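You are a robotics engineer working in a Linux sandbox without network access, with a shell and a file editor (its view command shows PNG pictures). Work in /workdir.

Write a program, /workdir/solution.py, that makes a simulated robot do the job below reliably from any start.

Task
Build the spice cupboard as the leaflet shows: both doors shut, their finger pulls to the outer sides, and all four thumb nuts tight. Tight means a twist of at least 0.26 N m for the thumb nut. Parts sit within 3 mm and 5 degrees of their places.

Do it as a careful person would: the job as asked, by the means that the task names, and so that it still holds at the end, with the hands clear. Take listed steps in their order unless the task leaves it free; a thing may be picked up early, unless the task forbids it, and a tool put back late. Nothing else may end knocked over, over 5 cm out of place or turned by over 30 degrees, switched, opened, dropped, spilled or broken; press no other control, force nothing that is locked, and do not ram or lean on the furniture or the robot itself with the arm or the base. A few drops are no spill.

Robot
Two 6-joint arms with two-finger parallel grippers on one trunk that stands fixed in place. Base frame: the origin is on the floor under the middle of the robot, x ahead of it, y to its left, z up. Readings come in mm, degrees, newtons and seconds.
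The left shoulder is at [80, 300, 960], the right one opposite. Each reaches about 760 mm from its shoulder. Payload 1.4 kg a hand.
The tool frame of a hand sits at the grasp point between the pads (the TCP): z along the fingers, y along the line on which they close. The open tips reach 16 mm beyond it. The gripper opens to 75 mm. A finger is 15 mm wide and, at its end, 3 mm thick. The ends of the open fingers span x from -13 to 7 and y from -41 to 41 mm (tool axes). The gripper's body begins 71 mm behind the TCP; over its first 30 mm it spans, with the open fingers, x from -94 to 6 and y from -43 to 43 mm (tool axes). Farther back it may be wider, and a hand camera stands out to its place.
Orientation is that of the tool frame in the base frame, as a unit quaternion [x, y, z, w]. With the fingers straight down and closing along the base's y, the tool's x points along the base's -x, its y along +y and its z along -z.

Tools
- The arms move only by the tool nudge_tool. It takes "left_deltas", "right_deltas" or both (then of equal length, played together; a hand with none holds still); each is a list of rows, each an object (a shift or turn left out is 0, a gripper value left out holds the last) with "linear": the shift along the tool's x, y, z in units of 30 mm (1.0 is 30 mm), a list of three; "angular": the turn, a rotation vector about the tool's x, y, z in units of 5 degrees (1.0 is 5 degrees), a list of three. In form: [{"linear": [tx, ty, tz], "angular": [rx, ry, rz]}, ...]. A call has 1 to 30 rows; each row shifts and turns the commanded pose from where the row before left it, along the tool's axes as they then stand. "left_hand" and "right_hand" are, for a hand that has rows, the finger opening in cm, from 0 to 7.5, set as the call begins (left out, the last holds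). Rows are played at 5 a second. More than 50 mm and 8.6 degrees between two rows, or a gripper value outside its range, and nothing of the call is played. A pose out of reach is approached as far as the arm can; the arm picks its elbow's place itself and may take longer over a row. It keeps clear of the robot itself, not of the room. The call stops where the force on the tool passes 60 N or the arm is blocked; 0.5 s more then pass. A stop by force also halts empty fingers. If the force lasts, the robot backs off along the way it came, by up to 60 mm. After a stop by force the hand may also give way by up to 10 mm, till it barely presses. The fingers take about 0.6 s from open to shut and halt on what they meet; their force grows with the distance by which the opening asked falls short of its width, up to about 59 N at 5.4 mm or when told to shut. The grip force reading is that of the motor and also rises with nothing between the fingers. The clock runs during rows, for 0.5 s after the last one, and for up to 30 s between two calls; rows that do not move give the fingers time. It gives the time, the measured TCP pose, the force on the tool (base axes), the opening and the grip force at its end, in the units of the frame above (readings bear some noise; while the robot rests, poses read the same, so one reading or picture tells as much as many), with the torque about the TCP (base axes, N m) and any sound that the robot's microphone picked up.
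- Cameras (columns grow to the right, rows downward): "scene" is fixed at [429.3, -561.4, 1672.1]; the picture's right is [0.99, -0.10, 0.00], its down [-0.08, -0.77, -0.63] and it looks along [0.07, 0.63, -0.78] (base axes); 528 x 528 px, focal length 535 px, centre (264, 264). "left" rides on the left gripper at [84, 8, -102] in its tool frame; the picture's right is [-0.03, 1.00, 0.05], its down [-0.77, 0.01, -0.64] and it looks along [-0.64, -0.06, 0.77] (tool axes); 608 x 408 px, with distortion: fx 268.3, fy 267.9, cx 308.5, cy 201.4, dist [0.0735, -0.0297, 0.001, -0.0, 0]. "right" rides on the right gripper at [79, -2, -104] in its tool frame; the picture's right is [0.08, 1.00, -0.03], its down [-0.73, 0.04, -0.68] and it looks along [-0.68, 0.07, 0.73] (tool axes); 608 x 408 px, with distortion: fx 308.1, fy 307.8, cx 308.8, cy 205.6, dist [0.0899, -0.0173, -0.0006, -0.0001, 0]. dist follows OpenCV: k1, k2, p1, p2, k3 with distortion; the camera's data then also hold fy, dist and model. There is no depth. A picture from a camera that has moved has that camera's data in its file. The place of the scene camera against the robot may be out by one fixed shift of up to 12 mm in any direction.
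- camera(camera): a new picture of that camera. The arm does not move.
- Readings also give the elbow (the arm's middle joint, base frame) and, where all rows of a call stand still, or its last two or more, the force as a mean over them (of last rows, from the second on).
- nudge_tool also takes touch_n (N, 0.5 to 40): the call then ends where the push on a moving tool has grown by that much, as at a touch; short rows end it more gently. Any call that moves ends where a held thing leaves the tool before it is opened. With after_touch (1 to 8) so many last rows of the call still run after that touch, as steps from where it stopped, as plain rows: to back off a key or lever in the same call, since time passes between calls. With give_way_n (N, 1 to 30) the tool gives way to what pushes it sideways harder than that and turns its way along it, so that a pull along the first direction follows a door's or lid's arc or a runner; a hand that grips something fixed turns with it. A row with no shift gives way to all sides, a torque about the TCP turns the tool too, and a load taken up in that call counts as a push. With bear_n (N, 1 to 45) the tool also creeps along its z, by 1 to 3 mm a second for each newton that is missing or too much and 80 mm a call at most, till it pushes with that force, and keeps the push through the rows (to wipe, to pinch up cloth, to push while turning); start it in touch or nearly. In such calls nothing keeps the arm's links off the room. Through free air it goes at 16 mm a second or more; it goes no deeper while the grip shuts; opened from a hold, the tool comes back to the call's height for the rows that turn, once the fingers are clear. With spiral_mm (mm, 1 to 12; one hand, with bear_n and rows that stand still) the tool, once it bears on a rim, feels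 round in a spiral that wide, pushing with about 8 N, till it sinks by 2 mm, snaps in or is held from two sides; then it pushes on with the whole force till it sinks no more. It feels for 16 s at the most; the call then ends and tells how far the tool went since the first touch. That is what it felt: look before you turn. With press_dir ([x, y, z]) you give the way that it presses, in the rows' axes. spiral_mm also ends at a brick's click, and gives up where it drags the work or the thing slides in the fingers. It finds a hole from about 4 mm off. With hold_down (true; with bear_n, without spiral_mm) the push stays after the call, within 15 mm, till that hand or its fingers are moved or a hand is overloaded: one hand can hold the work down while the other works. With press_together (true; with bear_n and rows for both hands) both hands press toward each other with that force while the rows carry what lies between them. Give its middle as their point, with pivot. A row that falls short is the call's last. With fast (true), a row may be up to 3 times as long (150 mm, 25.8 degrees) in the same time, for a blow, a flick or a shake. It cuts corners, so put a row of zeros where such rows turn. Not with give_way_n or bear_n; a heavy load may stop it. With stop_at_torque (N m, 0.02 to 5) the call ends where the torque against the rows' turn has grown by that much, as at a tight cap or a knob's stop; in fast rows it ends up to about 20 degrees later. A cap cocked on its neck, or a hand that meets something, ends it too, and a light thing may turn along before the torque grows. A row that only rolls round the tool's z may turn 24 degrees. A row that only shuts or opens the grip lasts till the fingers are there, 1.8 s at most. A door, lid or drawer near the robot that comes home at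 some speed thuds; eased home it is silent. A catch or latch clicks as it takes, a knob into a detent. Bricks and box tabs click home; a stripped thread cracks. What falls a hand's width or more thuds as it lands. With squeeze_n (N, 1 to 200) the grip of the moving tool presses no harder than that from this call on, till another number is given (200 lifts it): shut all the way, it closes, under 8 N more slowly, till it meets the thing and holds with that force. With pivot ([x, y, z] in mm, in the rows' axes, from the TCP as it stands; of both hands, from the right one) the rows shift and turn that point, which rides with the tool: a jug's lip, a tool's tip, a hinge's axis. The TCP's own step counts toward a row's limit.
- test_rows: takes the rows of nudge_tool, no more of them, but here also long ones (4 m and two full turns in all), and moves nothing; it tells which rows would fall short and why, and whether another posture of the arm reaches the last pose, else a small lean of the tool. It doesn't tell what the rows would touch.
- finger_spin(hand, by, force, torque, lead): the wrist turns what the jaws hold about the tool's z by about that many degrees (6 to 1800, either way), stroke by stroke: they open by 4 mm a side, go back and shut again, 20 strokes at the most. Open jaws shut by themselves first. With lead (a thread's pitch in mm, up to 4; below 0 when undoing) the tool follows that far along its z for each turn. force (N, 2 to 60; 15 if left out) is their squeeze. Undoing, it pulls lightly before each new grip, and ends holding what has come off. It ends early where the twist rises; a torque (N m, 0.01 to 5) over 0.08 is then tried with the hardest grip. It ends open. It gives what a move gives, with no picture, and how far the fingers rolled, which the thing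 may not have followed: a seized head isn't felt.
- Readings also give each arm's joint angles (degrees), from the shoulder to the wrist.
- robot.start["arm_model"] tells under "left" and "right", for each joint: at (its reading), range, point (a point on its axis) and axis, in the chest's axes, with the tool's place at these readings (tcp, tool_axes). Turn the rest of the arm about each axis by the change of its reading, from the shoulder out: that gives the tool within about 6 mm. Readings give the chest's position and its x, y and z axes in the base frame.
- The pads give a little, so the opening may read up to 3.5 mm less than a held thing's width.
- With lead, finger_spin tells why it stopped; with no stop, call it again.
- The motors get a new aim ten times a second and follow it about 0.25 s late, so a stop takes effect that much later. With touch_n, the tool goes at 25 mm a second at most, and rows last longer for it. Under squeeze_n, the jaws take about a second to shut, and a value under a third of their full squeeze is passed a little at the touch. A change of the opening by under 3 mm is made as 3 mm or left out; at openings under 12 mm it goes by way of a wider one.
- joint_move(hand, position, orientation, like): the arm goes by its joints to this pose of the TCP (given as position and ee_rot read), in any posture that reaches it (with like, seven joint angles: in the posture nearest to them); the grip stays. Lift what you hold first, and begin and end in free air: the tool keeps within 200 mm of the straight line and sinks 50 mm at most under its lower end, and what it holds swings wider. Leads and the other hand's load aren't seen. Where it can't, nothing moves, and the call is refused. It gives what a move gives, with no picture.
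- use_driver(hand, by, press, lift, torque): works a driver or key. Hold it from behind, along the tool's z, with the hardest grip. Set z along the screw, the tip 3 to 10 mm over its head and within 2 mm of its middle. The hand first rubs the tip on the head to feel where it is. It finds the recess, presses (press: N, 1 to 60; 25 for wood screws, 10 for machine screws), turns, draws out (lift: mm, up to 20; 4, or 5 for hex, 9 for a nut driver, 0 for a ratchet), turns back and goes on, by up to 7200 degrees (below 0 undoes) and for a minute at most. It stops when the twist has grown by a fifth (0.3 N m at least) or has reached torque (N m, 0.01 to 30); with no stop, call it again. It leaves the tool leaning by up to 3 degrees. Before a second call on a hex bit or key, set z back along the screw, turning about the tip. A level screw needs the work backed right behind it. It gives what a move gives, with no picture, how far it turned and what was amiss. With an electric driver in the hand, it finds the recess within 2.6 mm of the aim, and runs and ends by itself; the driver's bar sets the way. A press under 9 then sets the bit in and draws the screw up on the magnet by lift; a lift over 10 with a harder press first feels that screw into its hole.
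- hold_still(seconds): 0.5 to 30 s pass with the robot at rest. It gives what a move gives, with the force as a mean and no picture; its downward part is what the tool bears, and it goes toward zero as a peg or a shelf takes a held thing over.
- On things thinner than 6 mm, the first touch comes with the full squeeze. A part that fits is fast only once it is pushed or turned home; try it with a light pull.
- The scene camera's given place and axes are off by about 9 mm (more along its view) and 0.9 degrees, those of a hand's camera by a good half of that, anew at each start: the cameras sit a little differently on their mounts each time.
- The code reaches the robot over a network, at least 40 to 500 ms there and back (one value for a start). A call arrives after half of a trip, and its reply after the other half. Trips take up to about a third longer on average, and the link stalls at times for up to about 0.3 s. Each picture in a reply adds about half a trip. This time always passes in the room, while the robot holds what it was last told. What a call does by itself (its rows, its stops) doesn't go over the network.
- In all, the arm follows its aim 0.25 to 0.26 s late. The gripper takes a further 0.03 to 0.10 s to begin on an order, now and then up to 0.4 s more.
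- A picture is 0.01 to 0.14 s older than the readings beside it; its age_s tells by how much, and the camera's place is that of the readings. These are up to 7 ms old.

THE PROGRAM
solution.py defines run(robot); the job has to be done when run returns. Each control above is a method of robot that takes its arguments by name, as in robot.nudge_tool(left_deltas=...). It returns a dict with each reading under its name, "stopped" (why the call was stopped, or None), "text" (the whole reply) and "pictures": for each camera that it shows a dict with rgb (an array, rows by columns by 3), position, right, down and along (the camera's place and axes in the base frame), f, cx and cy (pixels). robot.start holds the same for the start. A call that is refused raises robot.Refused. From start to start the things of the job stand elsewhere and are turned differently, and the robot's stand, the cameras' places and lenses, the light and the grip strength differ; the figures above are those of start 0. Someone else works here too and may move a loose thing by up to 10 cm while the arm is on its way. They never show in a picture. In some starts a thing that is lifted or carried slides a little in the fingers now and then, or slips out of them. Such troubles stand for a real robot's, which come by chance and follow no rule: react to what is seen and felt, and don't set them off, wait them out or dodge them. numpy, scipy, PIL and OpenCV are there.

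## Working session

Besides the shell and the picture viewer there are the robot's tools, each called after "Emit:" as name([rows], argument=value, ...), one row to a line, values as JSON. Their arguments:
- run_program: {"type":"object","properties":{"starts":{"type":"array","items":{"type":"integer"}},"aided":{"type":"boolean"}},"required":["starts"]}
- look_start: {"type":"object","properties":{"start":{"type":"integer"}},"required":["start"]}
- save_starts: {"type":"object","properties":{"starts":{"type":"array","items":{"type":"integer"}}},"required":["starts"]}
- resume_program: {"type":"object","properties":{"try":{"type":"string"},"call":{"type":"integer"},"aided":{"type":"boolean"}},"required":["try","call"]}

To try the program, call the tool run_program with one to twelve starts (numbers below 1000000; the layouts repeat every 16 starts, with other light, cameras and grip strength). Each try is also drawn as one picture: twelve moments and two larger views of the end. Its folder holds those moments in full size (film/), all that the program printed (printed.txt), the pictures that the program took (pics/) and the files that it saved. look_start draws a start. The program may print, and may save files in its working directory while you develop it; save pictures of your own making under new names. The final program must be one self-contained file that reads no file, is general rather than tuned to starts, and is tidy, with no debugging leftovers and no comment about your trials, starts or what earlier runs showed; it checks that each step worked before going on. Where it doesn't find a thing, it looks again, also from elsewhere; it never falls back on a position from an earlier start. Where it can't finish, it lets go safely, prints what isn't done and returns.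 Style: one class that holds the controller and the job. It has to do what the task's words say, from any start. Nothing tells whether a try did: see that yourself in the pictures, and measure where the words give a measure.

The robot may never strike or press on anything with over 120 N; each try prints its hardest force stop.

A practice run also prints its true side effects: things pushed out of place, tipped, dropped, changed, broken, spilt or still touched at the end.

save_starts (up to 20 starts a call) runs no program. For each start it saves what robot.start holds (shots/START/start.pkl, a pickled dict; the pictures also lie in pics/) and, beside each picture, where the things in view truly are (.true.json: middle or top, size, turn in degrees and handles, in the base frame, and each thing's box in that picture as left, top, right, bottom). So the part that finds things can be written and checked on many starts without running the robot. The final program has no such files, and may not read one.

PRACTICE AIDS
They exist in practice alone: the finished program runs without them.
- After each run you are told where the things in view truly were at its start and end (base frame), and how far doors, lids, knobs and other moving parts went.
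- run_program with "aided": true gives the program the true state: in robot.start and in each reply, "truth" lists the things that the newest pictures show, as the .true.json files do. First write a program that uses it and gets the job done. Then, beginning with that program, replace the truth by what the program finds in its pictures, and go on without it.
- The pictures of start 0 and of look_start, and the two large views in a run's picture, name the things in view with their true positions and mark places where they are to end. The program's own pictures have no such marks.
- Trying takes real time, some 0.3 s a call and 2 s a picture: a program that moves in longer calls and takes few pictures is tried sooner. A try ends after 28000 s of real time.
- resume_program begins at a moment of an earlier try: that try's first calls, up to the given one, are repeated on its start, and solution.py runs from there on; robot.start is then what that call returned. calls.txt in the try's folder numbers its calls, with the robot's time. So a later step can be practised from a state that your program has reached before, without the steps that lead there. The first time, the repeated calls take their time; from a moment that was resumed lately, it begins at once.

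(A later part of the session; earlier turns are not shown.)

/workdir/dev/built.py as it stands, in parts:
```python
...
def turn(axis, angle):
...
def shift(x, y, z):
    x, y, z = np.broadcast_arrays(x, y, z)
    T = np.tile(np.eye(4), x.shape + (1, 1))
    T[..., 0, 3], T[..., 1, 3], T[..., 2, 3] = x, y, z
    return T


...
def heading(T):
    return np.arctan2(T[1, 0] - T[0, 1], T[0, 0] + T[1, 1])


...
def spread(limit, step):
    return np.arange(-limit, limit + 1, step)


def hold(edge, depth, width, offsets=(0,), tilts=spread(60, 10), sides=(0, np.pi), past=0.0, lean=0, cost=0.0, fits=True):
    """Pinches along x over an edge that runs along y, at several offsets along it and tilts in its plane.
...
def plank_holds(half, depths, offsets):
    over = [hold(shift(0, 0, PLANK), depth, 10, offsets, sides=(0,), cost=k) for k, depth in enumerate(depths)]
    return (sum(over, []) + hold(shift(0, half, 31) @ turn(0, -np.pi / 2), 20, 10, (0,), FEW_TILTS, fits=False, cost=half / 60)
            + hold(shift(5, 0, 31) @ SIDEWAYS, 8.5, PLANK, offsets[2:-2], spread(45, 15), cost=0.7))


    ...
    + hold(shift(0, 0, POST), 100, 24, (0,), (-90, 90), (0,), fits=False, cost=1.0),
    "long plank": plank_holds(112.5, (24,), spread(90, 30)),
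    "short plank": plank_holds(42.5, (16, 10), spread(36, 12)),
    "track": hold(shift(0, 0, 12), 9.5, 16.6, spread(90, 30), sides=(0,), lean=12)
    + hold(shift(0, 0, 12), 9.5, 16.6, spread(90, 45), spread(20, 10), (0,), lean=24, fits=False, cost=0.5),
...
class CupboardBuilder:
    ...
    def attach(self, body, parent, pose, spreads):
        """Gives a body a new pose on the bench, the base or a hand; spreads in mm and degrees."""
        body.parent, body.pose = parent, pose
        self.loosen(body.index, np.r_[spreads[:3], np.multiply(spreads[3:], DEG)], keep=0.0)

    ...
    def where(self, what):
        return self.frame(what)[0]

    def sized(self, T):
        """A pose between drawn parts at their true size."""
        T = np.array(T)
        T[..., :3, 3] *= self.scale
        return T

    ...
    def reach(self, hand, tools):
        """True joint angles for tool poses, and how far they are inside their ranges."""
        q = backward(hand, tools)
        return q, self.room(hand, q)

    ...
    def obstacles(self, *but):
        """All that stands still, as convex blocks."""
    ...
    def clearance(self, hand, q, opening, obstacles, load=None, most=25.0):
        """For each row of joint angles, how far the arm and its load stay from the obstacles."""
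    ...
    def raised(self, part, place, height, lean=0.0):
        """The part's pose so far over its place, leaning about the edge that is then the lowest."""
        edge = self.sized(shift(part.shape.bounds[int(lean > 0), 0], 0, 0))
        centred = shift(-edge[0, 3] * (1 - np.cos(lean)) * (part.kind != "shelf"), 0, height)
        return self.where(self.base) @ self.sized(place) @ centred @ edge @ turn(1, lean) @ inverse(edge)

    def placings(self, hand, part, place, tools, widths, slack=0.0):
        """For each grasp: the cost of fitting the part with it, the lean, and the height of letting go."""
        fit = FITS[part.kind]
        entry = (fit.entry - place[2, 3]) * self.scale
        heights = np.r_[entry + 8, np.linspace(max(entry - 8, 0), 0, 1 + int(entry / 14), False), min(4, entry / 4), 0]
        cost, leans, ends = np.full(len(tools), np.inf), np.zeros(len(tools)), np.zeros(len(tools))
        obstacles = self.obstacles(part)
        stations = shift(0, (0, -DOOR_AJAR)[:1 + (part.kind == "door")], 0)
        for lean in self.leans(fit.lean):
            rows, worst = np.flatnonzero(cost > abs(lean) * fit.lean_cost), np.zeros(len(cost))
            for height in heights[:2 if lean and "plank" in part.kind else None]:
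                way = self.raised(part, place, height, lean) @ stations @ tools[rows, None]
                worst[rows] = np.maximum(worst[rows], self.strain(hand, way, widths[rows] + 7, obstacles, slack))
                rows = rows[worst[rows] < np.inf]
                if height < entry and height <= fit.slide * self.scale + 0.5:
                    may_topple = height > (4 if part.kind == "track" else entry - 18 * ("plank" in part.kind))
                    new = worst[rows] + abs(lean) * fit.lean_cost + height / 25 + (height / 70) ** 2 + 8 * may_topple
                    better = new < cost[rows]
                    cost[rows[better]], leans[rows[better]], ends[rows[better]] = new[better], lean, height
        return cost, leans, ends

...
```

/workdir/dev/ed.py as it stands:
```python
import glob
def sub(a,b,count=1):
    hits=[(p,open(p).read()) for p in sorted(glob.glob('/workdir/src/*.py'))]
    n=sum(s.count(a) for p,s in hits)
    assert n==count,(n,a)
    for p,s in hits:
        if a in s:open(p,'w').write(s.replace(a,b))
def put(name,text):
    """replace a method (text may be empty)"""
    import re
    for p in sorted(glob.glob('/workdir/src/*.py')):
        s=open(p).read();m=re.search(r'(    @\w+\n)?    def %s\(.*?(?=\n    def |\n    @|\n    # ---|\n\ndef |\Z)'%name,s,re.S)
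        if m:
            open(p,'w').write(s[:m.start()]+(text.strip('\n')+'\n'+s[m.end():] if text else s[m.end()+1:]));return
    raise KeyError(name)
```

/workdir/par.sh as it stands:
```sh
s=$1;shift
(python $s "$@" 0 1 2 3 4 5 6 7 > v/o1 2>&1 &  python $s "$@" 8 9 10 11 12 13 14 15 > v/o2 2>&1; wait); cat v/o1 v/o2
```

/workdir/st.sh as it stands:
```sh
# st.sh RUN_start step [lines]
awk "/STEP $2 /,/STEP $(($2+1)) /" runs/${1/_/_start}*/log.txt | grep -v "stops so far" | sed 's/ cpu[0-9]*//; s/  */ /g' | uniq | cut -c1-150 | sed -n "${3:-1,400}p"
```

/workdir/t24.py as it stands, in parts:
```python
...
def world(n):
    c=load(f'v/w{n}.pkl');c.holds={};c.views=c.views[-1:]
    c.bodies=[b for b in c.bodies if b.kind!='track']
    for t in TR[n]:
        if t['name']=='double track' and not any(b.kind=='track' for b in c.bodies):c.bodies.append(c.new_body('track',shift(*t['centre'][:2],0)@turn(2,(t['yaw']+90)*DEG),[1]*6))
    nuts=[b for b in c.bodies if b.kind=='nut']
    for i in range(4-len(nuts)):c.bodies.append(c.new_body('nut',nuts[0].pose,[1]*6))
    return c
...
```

```bash
cd /workdir && sh st.sh 020_96 9 | grep -v "^ " | head -60 | cut -c1-170; cat sv.py dev/hooks.py
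```

```text
[420 1071s] STEP 9 long plank
[420 1071s] PLAN long plank left -2.292485127193811 203 0.0
[422 1078s] look left long plank 0.94/245 0.83/2940 1.00/617
[424 1086s] settle [ 2.1 -18.3 35.6] [-1.5 2.1 2.6] -> 0.81
[425 1086s] look left long plank 0.97/245 0.93/2069 1.00/691
[427 1093s] settle [ -0. -10.3 28.7] [1.4 0.4 1.3] -> 1.21
[428 1093s] look left long plank 1.00/246 0.91/1613 1.00/789
[428 1093s] settle -> 0.74
[429 1095s] gripped 9.0 9.687737648731257 [-0.11 -0. -0.87 0. -0. -0. ]
[430 1097s] WAY left inf 0.0 0.0 4.0015566484324605
[434 1113s] look right long plank 0.96/175 0.75/774 0.99/728
[434 1113s] watch [1.06 1.09 0.99] [0.31 0.26 0.11] moved [-1.45 -1.45 0.12]
[434 1113s] PASS 121 4.0015566484324605 1.0057401672498236
[436 1118s] look right long plank 0.96/207 0.79/3847 1.00/452
[438 1126s] settle [-18.1 -29.5 4. ] [-0.2 -1.6 -0.8] -> 0.87
[439 1126s] look right long plank 1.00/207 0.82/3649 1.00/524
[440 1130s] settle [-17.2 -25.9 1.6] -> 1.26
[441 1130s] look right long plank 0.97/207 0.86/3335 1.00/538
[442 1134s] settle [-1.3 0.6 -1.9] -> 0.39
[443 1135s] gripped 59.1 60.06397342213379 [ 0.38 0. -0.1 -0. -0. 0. ]
[445 1139s] WAY right 2.88630410505092 0.0 52.15737396886078 6.102330890411132
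[447 1142s] look right 0.76/1559
[449 1147s] look left long plank 0.85/235 0.76/3001 0.93/830
[449 1147s] watch [3.79 1.21 0.88] [0.3 0.42 0.29] moved [-0.32 0.61 0.36] [0.12 0.61 0.14]
[452 1157s] settle [-2.2 -0.4 11.7] [ 0.9 1. -3.9] [-0.5 0.2 -3.9] -> 0.99
[453 1161s] settle [-0.5 0.5 31.2] -> 1.97
[454 1161s] WIDER 0.53 0.62
[454 1161s] look right 0.53/976
[456 1166s] look left long plank 1.00/235 0.79/1560 0.88/755
[456 1166s] watch [0.38 0.46 0.3 ] [0.24 0.15 0.13] moved [ 0.39 -0.67 0.51] [ 0.39 -0.67 0.27]
[460 1179s] settle [0.4 0.1 3. ] [0.4 0.5 1. ] [-0.8 -0.4 -3.8] [ 0.2 0.1 -2. ] -> 0.51
[460 1179s] REPORT hover long plank [ 0.14 0.1 63.14 0.15 0.04 -0.02] F [0.5, 0.1, -0.7] open 59.1
[462 1184s] look left long plank 0.97/235 0.67/1580 0.90/837
[462 1184s] REPORT ENTRY 0 2.8 long plank [ 1.27 -0.82 56.85 0.29 -0.33 -0.22] F [0.6, 0.2, 0.0] open 59.1
[464 1188s] settle [ 1.4 0.3 -2.9] -> 1.17
[465 1188s] WIDER 0.50 0.78
[465 1188s] look right 0.78/1319
[466 1188s] look left long plank 1.00/235 0.74/1567 0.91/754
[470 1202s] settle [0.8 0.6 1.3] [-0.1 0.6 1.2] [-0.4 -0.8 -0.8] [-0.3 1.2 0.7] -> 1.63
[470 1202s] REPORT hover long plank [ 0.57 -0.69 64.9 0.21 -0.11 -0.09] F [1.3, 1.4, -1.3] open 59.1
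[472 1207s] look left long plank 0.97/235 0.71/1597 0.93/857
[472 1207s] REPORT ENTRY 1 5.2 long plank [ 0.08 -1.18 54.28 0.37 -0.35 -0.24] F [-1.0, -0.4, -0.4] open 59.1
[473 1210s] HEIGHT 53.4397301807505 52.15737396886078
[473 1210s] REPORT down long plank [ 0.42 -1.65 53.1 0.18 -0.04 -0.19] F [1.1, 0.2, -0.8] open 59.1
[477 1215s] WIDER 0.58 0.70
[477 1215s] look left long plank 0.97/235 0.58/1787 0.42/956X
[478 1215s] WIDER 0.47 0.51
[478 1215s] look right long plank 0.99/204 0.47/3782 0.34/436X
[478 1215s] REPORT SEAT False 1.98 long plank [ 0. -0. 0. 0. 0. 0.] F [0.8, 0.2, 1.0] open 5.7
[480 1218s] WIDER 0.62 0.62
[480 1218s] look left long plank 1.00/235 0.62/3408 * 0.44/891X
[480 1218s] watch [1.98 0.76 0.89] [1.98 0.76 0.89] moved [-0. 0. 0.] [-0. -0. 0.]
[482 1224s] WIDER 0.61 0.62
[482 1224s] look right long plank 0.68/175 0.61/4432 0.27/233X
[482 1224s] watch [1.98 0.76 0.89] [1.98 0.76 0.89] moved [-0. 0. 0.] [-0. 0. 0.]
[482 1224s] REPORT SEAT False 1.98 long plank [0. 0. 0. 0. 0. 0.] F [-1.9, -0.1, -0.1] open 5.7
[484 1229s] WIDER 0.47 0.48
[484 1229s] look left long plank 0.91/235 0.47/4456 0.25/1118X
[484 1229s] watch [1.98 0.76 0.89] [1.98 0.76 0.89] moved [-0. -0. 0.] [-0. 0. 0.]
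[486 1231s] WIDER 0.59 0.62
"""sv.py RUN id[:x:y:w] ... : overlays of snapshots"""
import sys;sys.path.insert(0,'dev')
from hooks import *
ims=[];run=None;raw=False
for a in sys.argv[1:]:
    if a=='raw':raw=not raw;continue
    if '_' in a:run=a.replace('_','_start') if 'start' not in a else a;continue
    n,*crop=map(int,a.split(':'));c=load(glob.glob(f'runs/{run}*/s{n:04d}.pkl')[0]);v=c.views[-1]
    im=np.ascontiguousarray(draw(c,v,[] if raw else c.bodies+c.racks+(c.arms[v.camera].fingers if v.camera in SIDE else []),z=480/crop[2] if crop else 1,crop=crop,gamma=.8))
    cv2.putText(im,f'{run} {n} {v.camera}',(4,14),0,.45,(255,255,0));ims.append(im)
save(ims,nc=3 if len(ims)!=4 else 2)
"""dev harness: logging, checkpoints, snapshots"""
import sys;sys.path.insert(0,'/workdir/dev')
from off import *
import traceback,zlib
class Link:
    def __init__(s,robot,n=0):s.r,s.n,s.start,s.Refused=robot,n,robot.start,robot.Refused;s.truth=None
    def __getattr__(s,name):
        def call(**k):
            s.n+=1;r=getattr(s.r,name)(**k)
            if r.get('truth'):s.truth=r['truth']
            if name!='camera':
                ex=[l for l in r['text'].split('\n') if l and not l.startswith(('left_','right_','time_s','chest','left joints','right joints','truth'))]
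                if ex or r['stopped']:print('  !',s.n,r['stopped'],ex)
            return r
        return call
class Dev(CupboardBuilder):
    def say(s,*a):print('[%d %.0fs cpu%.0f]'%(s.robot.n,s.reply['time_s'],time.process_time()),*a)
    def accept(s,fit):
        g=super().accept(fit);s.__dict__.setdefault('fits',[]).append('%.2f/%d%s'%(fit.quality,fit.extent,'' if g else 'X'));return g
    def look(s,camera,focus=None):
        s.fits=[];g=super().look(camera,focus);s.say('look',camera,focus.kind if focus else '',*s.fits)
        s.dump(f's{s.robot.n:04d}.pkl',1);return g
    def note_ladder(s,fits):s.ladder=[Record(quality=f.quality,extent=f.extent,support=f.support) for f in fits];k=int(np.argmax([f.support for f in fits]));s.__dict__.setdefault('fits',[]).extend(['*'*k]*(k>0))
    def note(s,k,a,b,T):s.say('locate',k,'%.2f/%.2f'%(a,b),T[:3,3].round())
    def report(s,hand,part,place,tag=''):
        s.say('REPORT',tag,part.kind,six_of(inverse(s.where(s.base)@s.sized(place))@s.where(part))/[1,1,1,DEG,DEG,DEG],'F',s.reply[hand+'_ft_force'],'open',s.arms[hand].opening)
    def settle(s,hand,goal,what=None,points=((0,0,10),),within=.6,tries=5):
        s.trace=[];s.aim=(goal,what or hand,points);m=super().settle(hand,goal,what,points,within,tries);s.say('settle',*s.trace,'-> %.2f'%m);s.aim=None;return m
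    def glide(s,*a,**k):
        if getattr(s,'aim',None):g,w,p=s.aim;s.trace.append((carry(s.where(w),p)-carry(g,p)).mean(0).round(1))
        return super().glide(*a,**k)
    def watch(s,hand,part,points):
        def sd():T=s.offset_terms(part,points);return np.sqrt(np.diag(T@s.P@T.T))[:3]
        def at():return carry(inverse(s.where(s.base))@s.where(part),points)
        a,p=sd(),at();g=super().watch(hand,part,points);s.say('watch',a,sd(),'moved',*(at()-p)[:2]);return g
    def dump(s,name,nv):
        def slim(v):return Record(**{**vars(v),'rgb':cv2.imencode('.png',v.rgb.astype(np.uint8))[1],'distance':None,'colours':None})
        d={k:v for k,v in vars(s).items() if k!='robot'}
        d['views']=[slim(v) for v in s.views[-nv:]];d['lenses']={k:slim(v) for k,v in s.lenses.items()} if nv>1 else {}
        d['reply']={k:v for k,v in s.reply.items() if k!='pictures'};d['n']=s.robot.n;d['truth']=s.robot.truth
        class P(pickle.Pickler):
            def persistent_id(_,o):return IDS.get(id(o))
        import io;b=io.BytesIO();P(b).dump(d);open(name,'wb').write(zlib.compress(b.getvalue(),1))
    def checkpoint(s,tag,nv=2):s.dump(f'c{s.robot.n:04d}.pkl',nv);s.say('CHECKPOINT',tag)
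    def truth(s,name):
        return [(t['centre'],t.get('yaw'),t.get('tilt')) for t in s.robot.truth or [] if KIND.get(t['name'],t['name'])==name]
IDS={id(v):k for k,v in SHAPES.items()}
def load(name,robot=None,cls=None):
    import io
    class U(pickle.Unpickler):
        def persistent_load(_,k):return SHAPES[k]
    d=U(io.BytesIO(zlib.decompress(open(name,'rb').read()))).load()
    c=object.__new__(cls or Dev);vars(c).update(d);c.robot=Link(robot or Record(start=None,Refused=KeyError),d['n']);c.robot.truth=vars(c).pop('truth')
    def fat(v):
        G=v.given;w=c.prepare(v.camera,dict(rgb=cv2.imdecode(v.rgb,1),f=v.focal[0],fy=v.focal[1],cx=v.centre[0]+.5,cy=v.centre[1]+.5,dist=v.lens,position=G[:3,3],right=G[:3,0],down=G[:3,1],along=G[:3,2]));w.arms=v.arms;w.place=getattr(v,"place",None);return w
    c.views=[fat(v) for v in c.views];c.lenses={k:fat(v) for k,v in c.lenses.items()}
    return c
def harness(robot,job,*resume):
    out=sys.stdout;sys.stdout=open('log.txt','w',buffering=1)
    if robot.start['time_s']>1:
        cs=[load(glob.glob('/workdir/runs/'+r.replace('_','_start').replace(':','*/c')+'.pkl')[0],robot) for r in resume]
        d=[abs(c.reply['time_s']-robot.start['time_s'])+sum(np.abs(np.subtract(c.reply[h+'_position'],robot.start[h+'_position'])).sum() for h in SIDE) for c in cs]
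        c=cs[np.argmin(d)];del cs;print('RESUME',resume[np.argmin(d)],min(d));c.read(robot.start)
    else:c=Dev(Link(robot))
    try:job(c)
    except Exception:traceback.print_exc(file=sys.stdout);c.checkpoint('crash')
    c.say('END');sys.stdout=out
```

```bash
cd /workdir && sed -i 's/def persistent_load(_,k):return SHAPES\[k\]/def persistent_load(_,k):return SHAPES.get(k) or SHAPES["leaflet 100"]/' dev/hooks.py && python sv.py raw 020_96 465 472 477 478
```

```text
(no output)
```

View /workdir/v/a.png

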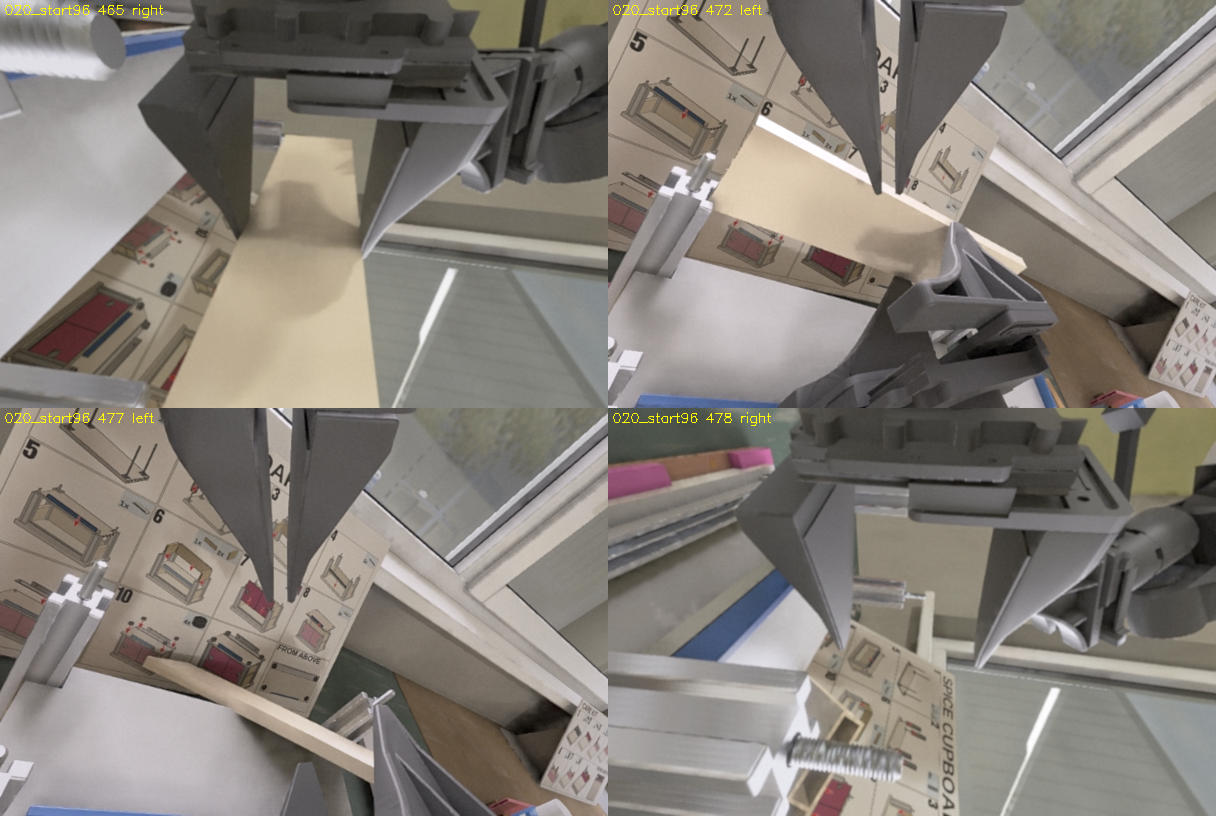

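```bash
cd /workdir && cat > t63.py <<'E'
import sys;sys.path.insert(0,'dev')
from t24 import *
for n in map(int,sys.argv[1:]):
    c=world(n)
    for kind,place in STEPS[:9]:
        part=[b for b in c.bodies if b.kind==kind and not b.placed][0];part.placed=True;c.attach(part,c.base,c.sized(place),[.1]*6)
    kind,place=STEPS[9];part=[b for b in c.bodies if b.kind==kind and not b.placed][0]
    print(n,c.where(c.base)[:3,3],heading(c.where(c.base))/DEG,c.scale)
    ob=c.obstacles(part);H=np.arange(68,-1,-4.)
    for hand in SIDE:
      for side in (0,np.pi):
        print(hand,side)
        for off in spread(60,15):
            row=[]
            for tilt in spread(60,10):
                h=hold(shift(-5,0,31)@turn(2,np.pi)@SIDEWAYS,8.5,PLANK,(off,),(tilt,),(side,))[0];tool=c.sized(h['foot'])@h['rest']
                T=np.array([c.raised(part,place,z) for z in H])@tool
                q,room=c.reach(hand,T);gap=c.clearance(hand,q,PLANK*c.scale+7,ob)
                ok=np.cumprod((room>0)&(gap>0)).sum()
                row.append('  ok' if ok==len(H) else '%3s%s'%('' if ok==0 else int(H[ok-1]),'r' if room[ok]<=0 else 'c'))
            if any(r[:3].strip() for r in row):print('%4d'%off,*row)
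E
python t63.py 0 4 7
```

```text
0 [603.59 139.2  758.65] 13.146163092564588 0.9698355458640965
left 0
 -45    r    r    r  68c    c    c    c    c    c    c    c    c    c
   0    r    r    r    c    c    c  68c    c    c    c    c    c    c
  15    r    r    r    c    c    c    c  52c  68c    c    c    c    c
  30    r    r    r    r    c    c    c  52c  52c    c    c    c    c
  45    r    r    r    r  52c  68c  68c  52c  52c    c    c    c    c
  60    r    r    r    r  52c  52c  52c  52c  52c  36c    c    c    c
left 3.141592653589793
 -60    c    c    c    c  52c  52c  52c  52c  52c  36c    r    r    r
 -45    c    c    c  52c  52c  52c  52c  52c  52c  68c    r    r    r
 -30    c    c    c    c    c    c    c  52c  52c    c    r    r    r
 -15    c    c    c    c    c    c    c  52c  68c    r    r    r    r
   0    c    c    c    c    c    c  52c    c    c    r    r    r    r
  30    c    c  52c    c    c    c    c    c    c    r    r    r    r
  45    c    c  52c  52c    c    c    c    c    c    r    r    r    r
  60  68c  52c  52c    c    c    c    c    c    c    r    r    r    r
right 0
 -60  68c  68c  52c    c    c    r    r    r    r    r    r    r    r
 -45    c  68c  52c  68c    c    r    r    r    r    r    r    r    r
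 -30    c    c  52c  68c  68c    c    r    r    r    r    r    r    r
 -15    c  60c    c    c    c  68c    r    r    r    r    r    r    r
  15    c    c    c    c    c    c  68c    r    r    r    r    r    r
  30    c    c    c    c    c  52c  68c    r    r    r    r    r    r
  45    c    c    c  52c  52c  52c  52c    r    r    r    r    r    r
  60    c    c    c    c  52c  52c  52c  52c    r    r    r    r    r
right 3.141592653589793
 -60    r    r    r    r    r  60r  52c  52c  52c  36c    r    r    r
 -45    r    r    r    r    r  68c    c  52c  52c    c    c    r    r
 -30    r    r    r    r    r    c    c  52c  52c    c    c    r    r
 -15    r    r    r    r    c    c    c  52c  68c    c    c    r    r
  60    r    r  52r    c    c    c    c    c    c    c    c    c    r
4 [568.51 -31.7  750.61] 0.006249745578605859 0.9514796279431307
left 0
 -15    r    r    r    c    c  60c    c    c    c    c    c    c    c
   0    r    r    r    c    c    c  52c    c    c    c    c    c    c
  15    r    r    r    c    c    c  56c  52c  68c    c    c    c    c
  30    r    r    r    r  52c    c  56c  52c  52c    c    c    c    c
  45    r    r    r    r  52c  52c  56c  52c  52c    c    c    c    c
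  60    r    r    r    r  52c  52c  52c  52c  52c  36c    c    c    c
left 3.141592653589793
 -60    c    c    c    c  52c  52c  52c  52c  52c  36c    r    r    r
 -45    c    c    c    c  52c  52c  56c  52c  52c  68c    r    r    r
 -30    c    c    c    c  52c  60c  56c  52c  52c    c    r    r    r
 -15    c    c    c    c    c    c  56c  52c  68c    r    r    r    r
   0    c    c    c    c    c    c  52c    c    c    r    r    r    r
  15    c  60c    c    c    c    c    c    c    c    r    r    r    r
  30    c    c  52c    c    c    c    c    c    r    r    r    r    r
  45    c    c  52c    c    c    c    c    c    r    r    r    r    r
  60    c    c  52c    c    c    c    c    c    r    r    r    r    r
right 0
 -60    c    c  52c    c    c    c    c    c    c    r    r    r    r
 -45    c    c  52c    c    c    c    c    c    c    r    r    r    r
 -30    c    c  52c    c    c    c    c    c    c    r    r    r    r
 -15    c  52c    c    c    c    c    c    c    c    c    r    r    r
   0    c    c    c    c    c    c  52c    c    c    c    r    r    r
  15    c    c    c    c    c  52c  52c  52c  68c    c    r    r    r
  30    c    c    c    c  52c  52c  52c  52c  52c    c    r    r    r
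  45    c    c    c    c  52c  52c  52c  52c  52c  68c    r    r    r
  60    c    c    c    c  52c  52c  52c  52c  52c  36c    r    r    r
right 3.141592653589793
 -60    r    r    r    r  52c  52c  52c  52c  52c  68c    c    c    c
 -45    r    r    r    c  52c  52c  52c  52c  52c    c    c    c    c
 -30    r    r    r    c  52c  64c  68c  52c  52c    c    c    c    c
 -15    r    r    r    c    c    c  68c  52c  68c    c    c    c    c
   0    r    r    r    c    c    c  68c    c    c    c    c    c    c
7 [577.66 -20.45 755.23] -6.103677048655288 1.006892008998014
left 0
 -60    r    r  52c    c    c    c    c    c    c    c    c    c    c
 -45    r    r  52c  52c    c    c    c    c    c    c    c    c    c
 -30    r    r  52c  60c  68c    c    c    c    c    c    c    c    c
 -15    r    r  52c    c    c    c    c    c    c    c    c    c    c
   0    r    r    r    c    c    c  44c    c    c    c    c    c    c
  15    r    r    r    c    c    c    c  36c  68c    c    c    c    c
  30    r    r    r    c    c    c    c  64c  36c    c    c    c    c
  45    r    r    r    c    c    c    c  64c  36c  68c    c    c    c
  60    r    r    r    c  52c  52c  64c  64c  36c  36c    c    c    c
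left 3.141592653589793
 -60    c    c    c    c  52c  52c  56c  52c  36c  68c    c    r    r
 -45    c    c    c    c    c    c    c  52c  36c  68c    r    r    r
 -30    c    c    c    c    c    c    c  52c  36c  68c    r    r    r
 -15    c    c    c    c    c    c    c  36c  68c    c    r    r    r
   0    c  68c    c    c    c    c  52c    c    c    r    r    r    r
  15    c    c  52c    c    c    c    c    c    c    r    r    r    r
  30    c    c  52c  56c  52c    c    c    c    c    r    r    r    r
  45    c    c  52c  52c    c    c    c    c    c    r    r    r    r
  60  68c  52c  52c    c    c    c    c    c    r    r    r    r    r
right 0
 -60  68c  52c  52c    c    c    c    c    c    r    r    r    r    r
 -45    c    c  52c  52c    c    c    c    c    r    r    r    r    r
 -30    c    c  52c  52c  52c    c    c    c    c    r    r    r    r
 -15    c    c  52c    c    c  52c    c    c    c    r    r    r    r
   0    c    c    c    c    c    c  44c    c    c    r    r    r    r
  15    c    c    c    c    c    c    c  36c  68c    r    r    r    r
  30    c    c    c    c    c    c    c  44c  36c    r    r    r    r
  45    c    c    c    c    c    c    c  44c  36c    r    r    r    r
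  60    c    c    c    c  52c  52c  48c  44c  36c    r    r    r    r
right 3.141592653589793
 -60    r    r    r    r  52c  68c    c    c  36c  36c    c    c    c
 -45    r    r    r    r    c    c    c    c  36c  68c    c    c    c
 -30    r    r    r    r    c    c    c  44c  36c    c    c    c    c
 -15    r    r    r    r    c    c    c  36c  68c    c    c    c    c
  45    r    r    r  52c    c    c    c    c    c    c    c    c    c
```

```bash
cd /workdir && grep -n "FINGER_BEADS\|HAND_BEADS\|^FINGER" -A2 src/05_shapes.py | head -40; sed -i 's/SIDEWAYS,8.5,PLANK/SIDEWAYS,float(os.environ["D"]),PLANK/; s/for off in spread(60,15)/for off in spread(30,15)/' t63.py; D=21 python t63.py 0 4;D=28 python t63.py 0 4
```

```text
177:FINGER = np.array([(7, 0, 16), (-8, 0, 16), (7, 3, 16), (-8, 3, 16),
178-                   (7, 0, -62), (-80, 0, -62), (7, 28, -62), (-80, 28, -62)], float)
179:FINGER_PLANES = hull_planes(FINGER)
180:FINGER_EDGES = np.array([[(6, 3.15, 13), (6, 7.4, -11)], [(6, 10.15, -18), (6, 20.2, -42)], [(6, 0.6, 15), (6, 2, 15)]])
181-for side_name, side in SIDE.items():
182-    SHAPES[side_name + " finger"] = model([line(*ends, step=4.0) for ends in FINGER_EDGES * (1, side, 1)],
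--
199:FINGER_BEADS = finger_beads()
200-PALM = box((-95, 8), 44, (-98, -70))
201-CAMERA_BOX = box(21, 21, (-32, 2))
--
205:HAND_BEADS = np.concatenate([beads(b, r, s) for b, r, s in zip(HAND_BOXES + [box((-95, 8), 6, (-69, -57))],
206-                                                                (6, 16, 10, 6), (16, 30, 16, 12))]) + (0, 0, 0, 3)
207-ARM_BEADS = [(j, beads(b, 20, 45) + (0, 0, 0, 6)) for j, b in ARM_BOXES[1:]]
0 [603.59 139.2  758.65] 13.146163092564588 0.9698355458640965
left 0
 -30    r    r    r  64c  68c    c    c    c    c    c    c    c    c
 -15    r    r    r  64c    c    c    c    c    c    c    c    c    c
  15    r    r    r    c    c    c    c  36c  68c    c    c    c    c
  30    r    r    r    r    c    c    c  68c  68c    c    c    c    c
left 3.141592653589793
 -30    c    c    c    c    c    c    c  44c  36c    c    r    r    r
 -15    c    c    c    c    c    c    c  36c  68c    c    r    r    r
   0    c    c  52c    c    c    c  44c    c    c    r    r    r    r
  15    c    c  52c  52c    c    c    c    c    c    r    r    r    r
  30    c    c  52c  52c  52c    c    c    c    c    r    r    r    r
right 0
 -30    c    c  68c  52c  68c    r    r    r    r    r    r    r    r
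 -15    c    c  68c  52c    c  68c    r    r    r    r    r    r    r
   0    c    c  52c    c    c    c    r    r    r    r    r    r    r
right 3.141592653589793
 -30    r    r    r    r    r    c    c    c  68c    c    r    r    r
 -15    r    r    r    r    r    c    c  36c  68c    c    c    r    r
  30    r    r    r  64r    c    c    c    c    c    c    c    r    r
4 [568.51 -31.7  750.61] 0.006249745578605859 0.9514796279431307
left 0
   0    r    r    r    c    c    c  48c    c    c    c    c    c    c
  15    r    r    r    c    c    c  60c  36c  68c    c    c    c    c
  30    r    r    r    c    c    c    c  56c  68c    c    c    c    c
left 3.141592653589793
 -30    c    c    c    c    c    c    c  44c  36c    r    r    r    r
 -15    c    c    c    c    c    c    c  36c  68c    r    r    r    r
   0    c    c    c    c    c    c  56c    c    c    r    r    r    r
  15    c  68c  56c    c    c    c    c    c    r    r    r    r    r
  30    c    c  56c  60c    c    c    c    c    r    r    r    r    r
right 0
 -30    c    c  52c  52c    c    c    c    c    c    r    r    r    r
 -15    c  68c  52c    c    c    c    c    c    c    c    r    r    r
  15    c    c    c    c    c    c    c  36c  68c    c    r    r    r
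  30    c    c    c    c    c  52c  48c  36c  36c    c    r    r    r
right 3.141592653589793
 -30    r    r    r    c    c    c  68c  36c  68c    c    c    c    c
 -15    r    r    r    c    c    c    c  36c  68c    c    c    c    c
  30    r    r    r  64c    c    c    c    c    c    c    c    c    c
0 [603.59 139.2  758.65] 13.146163092564588 0.9698355458640965
left 0
 -30    r    r    r  52c  68c    c    c    c    c    c    c    c    c
 -15    r    r    r  52c    c    c    c    c    c    c    c    c    c
   0    r    r    r    c    c    c    c  68c    c    c    c    c    c
  15    r    r    r    c    c    c    c  36c    c    c    c    c    c
  30    r    r    r    c    c    c    c  68c  68c    c    c    c    c
left 3.141592653589793
 -30    c    c    c    c    c    c    c  44c  36c    c    r    r    r
 -15    c    c    c    c    c    c    c  36c  68c    c    r    r    r
   0    c    c  68c    c    c    c    c  36c    c    r    r    r    r
  15    c    c    c  52c    c    c    c    c    c    r    r    r    r
  30    c    c    c  52c  52c    c    c    c    c    r    r    r    r
right 0
 -30    c    c  68c  52c  68c    r    r    r    r    r    r    r    r
 -15    c    c  68c  52c    c    r    r    r    r    r    r    r    r
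   0    c    c  68c    c    c    c    r    r    r    r    r    r    r
right 3.141592653589793
 -30    r    r    r    r    r    c    c    c  68c    c    r    r    r
 -15    r    r    r    r    r    c    c  64c    c    c    r    r    r
   0    r    r    r    r    c    c    c  36c    c    c    r    r    r
4 [568.51 -31.7  750.61] 0.006249745578605859 0.9514796279431307
left 0
 -30    r    r    r  56c  60c    c    c    c    c    c    c    c    c
 -15    r    r    r  56c    c    c    c    c    c    c    c    c    c
   0    r    r    r    c    c    c  60c  68c    c    c    c    c    c
  15    r    r    r    c    c    c    c  36c    c    c    c    c    c
  30    r    r    r    c    c    c    c  56c  68c    c    c    c    c
left 3.141592653589793
 -30    c    c    c    c    c    c    c  56c  36c    r    r    r    r
 -15    c    c    c    c    c    c    c  36c  68c    r    r    r    r
   0    c    c  52c    c    c    c  56c  68c    c    r    r    r    r
  15    c    c  56c  52c    c    c    c    c    r    r    r    r    r
  30    c    c  56c  52c    c    c    c    c    r    r    r    r    r
right 0
 -30    c    c    c  52c    c    c    c    c    c    r    r    r    r
 -15    c    c  52c  52c    c    c    c    c    c    c    r    r    r
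   0    c    c  52c    c    c    c    c  68c    c    c    r    r    r
  15    c    c    c    c    c    c    c  48c  68c    c    r    r    r
  30    c    c    c    c    c    c    c  48c  36c    c    r    r    r
right 3.141592653589793
 -30    r    r    r    c    c    c    c  68c  68c    c    c    c    c
 -15    r    r    r    c    c    c    c  56c    c    c    c    c    c
   0    r    r    r    c    c    c    c  68c    c    c    c    c    c
  15    r    r    r  52c    c    c    c    c    c    c    c    c    c
  30    r    r    r  52c    c    c    c    c    c    c    c    c    c
```

```bash
cd /workdir && sed 's/for off in spread(30,15)/for off in (-102,-90,-75,-60,60,75,90,102)/; s/for tilt in spread(60,10)/for tilt in np.r_[-100:-30:10,40:110:10]/; s/h=hold(.*)\[0\];tool/h=hold(shift(0,0,PLANK),24,10,(off,),(tilt,),(side,))[0];tool/; s/PLANK\*c.scale+7/17/' t63.py > t64.py; python t64.py 0 4 2 7
```

```text
0 [603.59 139.2  758.65] 13.146163092564588 0.9698355458640965
left 0
-102    c    c  52c    r    r    r    r    r    r    r    r    r    r    r
 -90    c    c  52c    r    r    r    r    r    r    r    r    r    r    r
 -75    c    c  52c    r    r    r    r    r    r    r    r    r    r    r
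 -60    c    c  52c    r    r    r    r    r    r    r    r    r    r    r
left 3.141592653589793
right 0
right 3.141592653589793
4 [568.51 -31.7  750.61] 0.006249745578605859 0.9514796279431307
left 0
  60  44c    r  28c    r    r    r    r    r    r    r    r    r    r    r
left 3.141592653589793
right 0
right 3.141592653589793
  75    c    c  60c    r    r    r    r    r    r    r    r    r    r    r
  90    c    c  60c    r    r    r    r    r    r    r    r    r    r    r
2 [536.79  95.99 763.88] 5.895753984253501 0.9750987416241154
left 0
-102    c    c  68c  36c    r    r    r    r    r    r    r    r    r    r
 -90    c    c  68c  36c    r    r    r    r    r    r    r    r    r    r
 -75    c    c  68c    c    c    r    r    r    r    r    r    r    r    r
  60    r    r    r  28c  16c    r    r    r    r    r    r    r    r    r
  75    r    r    r  12c   4c    r    r    r    r    r    r    r    r    r
  90    r    r    r  16c    r    r    r    r    r    r    r    r    r    r
left 3.141592653589793
  60    r    r    r    r    r    r    r  16c  28c  40c  60c    r    r    r
  75    r    r    r    r    r    r    r    r  28c  36c  44c    r    r    r
  90    r    r    r    r    r    r    r    r  28c  32c  40c    r    r    r
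 102    r    r    r    r    r    r    r    r  28c  32c  36c    r    r    r
right 0
right 3.141592653589793
 -60  68c    r    r    r    r    r    r    r    r    r    r    r    r    r
7 [577.66 -20.45 755.23] -6.103677048655288 1.006892008998014
left 0
left 3.141592653589793
right 0
-102    r    r    r    r    r    r    r    r    r    r  40c    r    r    r
 -90    r    r    r    r    r    r    r    r    r    r  44c    r    r    r
right 3.141592653589793
 -75    r    r  20c    r    r    r    r    r    r    r    r    r    r    r
 -60    r    r  44c    r    r    r    r    r    r    r    r    r    r    r
  60    c  68c  48c    r    r    r    r    r    r    r    r    r    r    r
  75    c  68c  48c    r    r    r    r    r    r    r    r    r    r    r
  90    c  68c    r    r    r    r    r    r    r    r    r    r    r    r
 102    c  68c    r    r    r    r    r    r    r    r    r    r    r    r
```

```bash
cd /workdir && cat > t65.py <<'E'
import sys;sys.path.insert(0,'dev')
from t24 import *
for n in map(int,sys.argv[1:]):
    c=world(n)
    for kind,place in STEPS[:9]:
        part=[b for b in c.bodies if b.kind==kind and not b.placed][0];part.placed=True;c.attach(part,c.base,c.sized(place),[.1]*6)
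    kind,place=STEPS[9];part=[b for b in c.bodies if b.kind==kind and not b.placed][0]
    print(n,c.scale)
    ob=c.obstacles(part);H=62*c.scale+np.array([8,0,-8,-14,-20.])
    for hand in SIDE:
      R=[]
      for side,D,off,tilt in itertools.product((0,np.pi),(14,18,22,26),spread(45,5),range(-5,35,3)):
                h=hold(shift(-5,0,31)@turn(2,np.pi)@SIDEWAYS,D,PLANK,(off,),(tilt,),(side,))[0];tool=c.sized(h['foot'])@h['rest']
                R.append(((round(side),D,int(off),tilt),tool))
      T=np.array([c.raised(part,place,z) for z in H])@np.array([r[1] for r in R])[:,None]
      q,room=c.reach(hand,T);gap=c.clearance(hand,q.reshape(-1,6),PLANK*c.scale+7,ob).reshape(room.shape).min(1);room=room.min(1)/DEG
      m=np.minimum(gap,room*2)
      print(hand,*['%s %.1f/%.0f'%(R[k][0],gap[k],room[k]) for k in np.argsort(-m)[:7]])
E
python t65.py 0 4 2 7
```

```text
0 0.9698355458640965
left (0, 18, 45, 22) 6.4/14 (3, 22, -25, 16) 6.4/16 (3, 22, -35, 19) 6.4/14 (3, 26, -20, 16) 6.4/16 (3, 26, -15, 13) 6.4/19 (3, 18, -30, 19) 6.4/13 (3, 18, -25, 16) 6.4/16
right (3, 22, -45, 22) 6.4/13 (3, 18, -40, 19) 6.4/19 (3, 18, -45, 19) 6.4/17 (3, 18, -45, 22) 6.4/16 (3, 18, -35, 19) 5.0/21 (3, 22, -35, 19) 5.0/18 (3, 18, -30, 16) 4.7/23
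4 0.9514796279431307
left (0, 22, 35, 16) 5.2/23 (0, 18, 45, 19) 5.2/24 (3, 26, -25, 16) 5.2/16 (3, 26, -25, 13) 5.2/20 (3, 18, -35, 22) 5.2/10 (0, 22, 40, 16) 5.2/24 (0, 22, 45, 16) 5.2/25
right (0, 22, 35, 16) 5.2/20 (0, 22, 25, 16) 5.2/19 (0, 18, 40, 22) 5.2/14 (0, 22, 40, 13) 5.2/24 (0, 26, 30, 16) 5.2/20 (0, 18, 45, 19) 5.2/17 (0, 26, 40, 19) 5.2/17
2 0.9750987416241154
left (0, 26, 45, 16) 6.7/9 (0, 18, 45, 16) 6.7/8 (0, 18, 30, 16) 6.7/6 (3, 22, -20, 16) 6.7/18 (0, 18, 40, 19) 6.7/7 (0, 18, 35, 19) 6.7/7 (0, 18, 35, 16) 6.7/7
right (0, 18, 30, 19) 6.7/13 (0, 18, 30, 16) 6.7/16 (0, 18, 35, 19) 6.7/13 (3, 18, -25, 13) 6.7/23 (3, 18, -25, 16) 6.7/23 (3, 18, -30, 16) 6.7/23 (0, 26, 35, 19) 6.7/14
7 1.006892008998014
left (3, 18, -20, 16) 8.7/25 (3, 22, -15, 13) 8.7/27 (3, 22, -10, 13) 8.5/27 (3, 18, -30, 19) 8.1/23 (3, 26, -5, 10) 8.0/27 (0, 26, 25, 16) 7.9/21 (0, 22, 25, 16) 7.9/21
right (3, 18, -25, 16) 8.7/15 (0, 22, 15, 13) 8.7/15 (3, 18, -40, 22) 8.7/16 (0, 18, 25, 16) 8.7/13 (0, 18, 20, 16) 8.7/12 (3, 22, -15, 13) 8.7/15 (0, 22, 10, 13) 8.5/15
```

```bash
cd /workdir && cat > e1.py <<'E'
import sys;sys.path.insert(0,'dev')
from ed import *
sub('''entry - 18 * ("plank" in part.kind))''','''entry - 16 * ("plank" in part.kind))''')
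sub('''    "long plank": plank_holds(112.5, (24,), spread(90, 30)),
''','''    "long plank": plank_holds(112.5, (24,), spread(90, 30))
    + hold(shift(5, 0, 31) @ SIDEWAYS, 19, PLANK, (-40, -27, 27, 40), (16, 19), cost=1.0),
''')
E
python e1.py && sh par.sh t24.py lon
```

```text
0 2s lon:lr= d37|lon:lr= d42
1 2s lon:lr= d36|lon:lr d11
2 2s lon:lr= d37|lon:lr= d42
3 2s lon:lr= d35|lon:l d30
4 2s lon:lr= d36|lon:lr= d41
5 2s lon:l|lon:l
6 2s lon:lr= d40|lon:lr= d34
7 2s lon:lr= d38|lon:lr= d44
8 2s lon:lr= d39|lon:lr
9 2s lon:l d35|lon:lrl
10 2s lon:lr= d36|lon:lr d11
11 2s lon:lr= d37|lon:lrl
12 2s lon:l d4|lon:l
13 2s lon:l d36|lon:l
14 2s lon:l|lon:l
15 2s lon:l d61|lon:l
```

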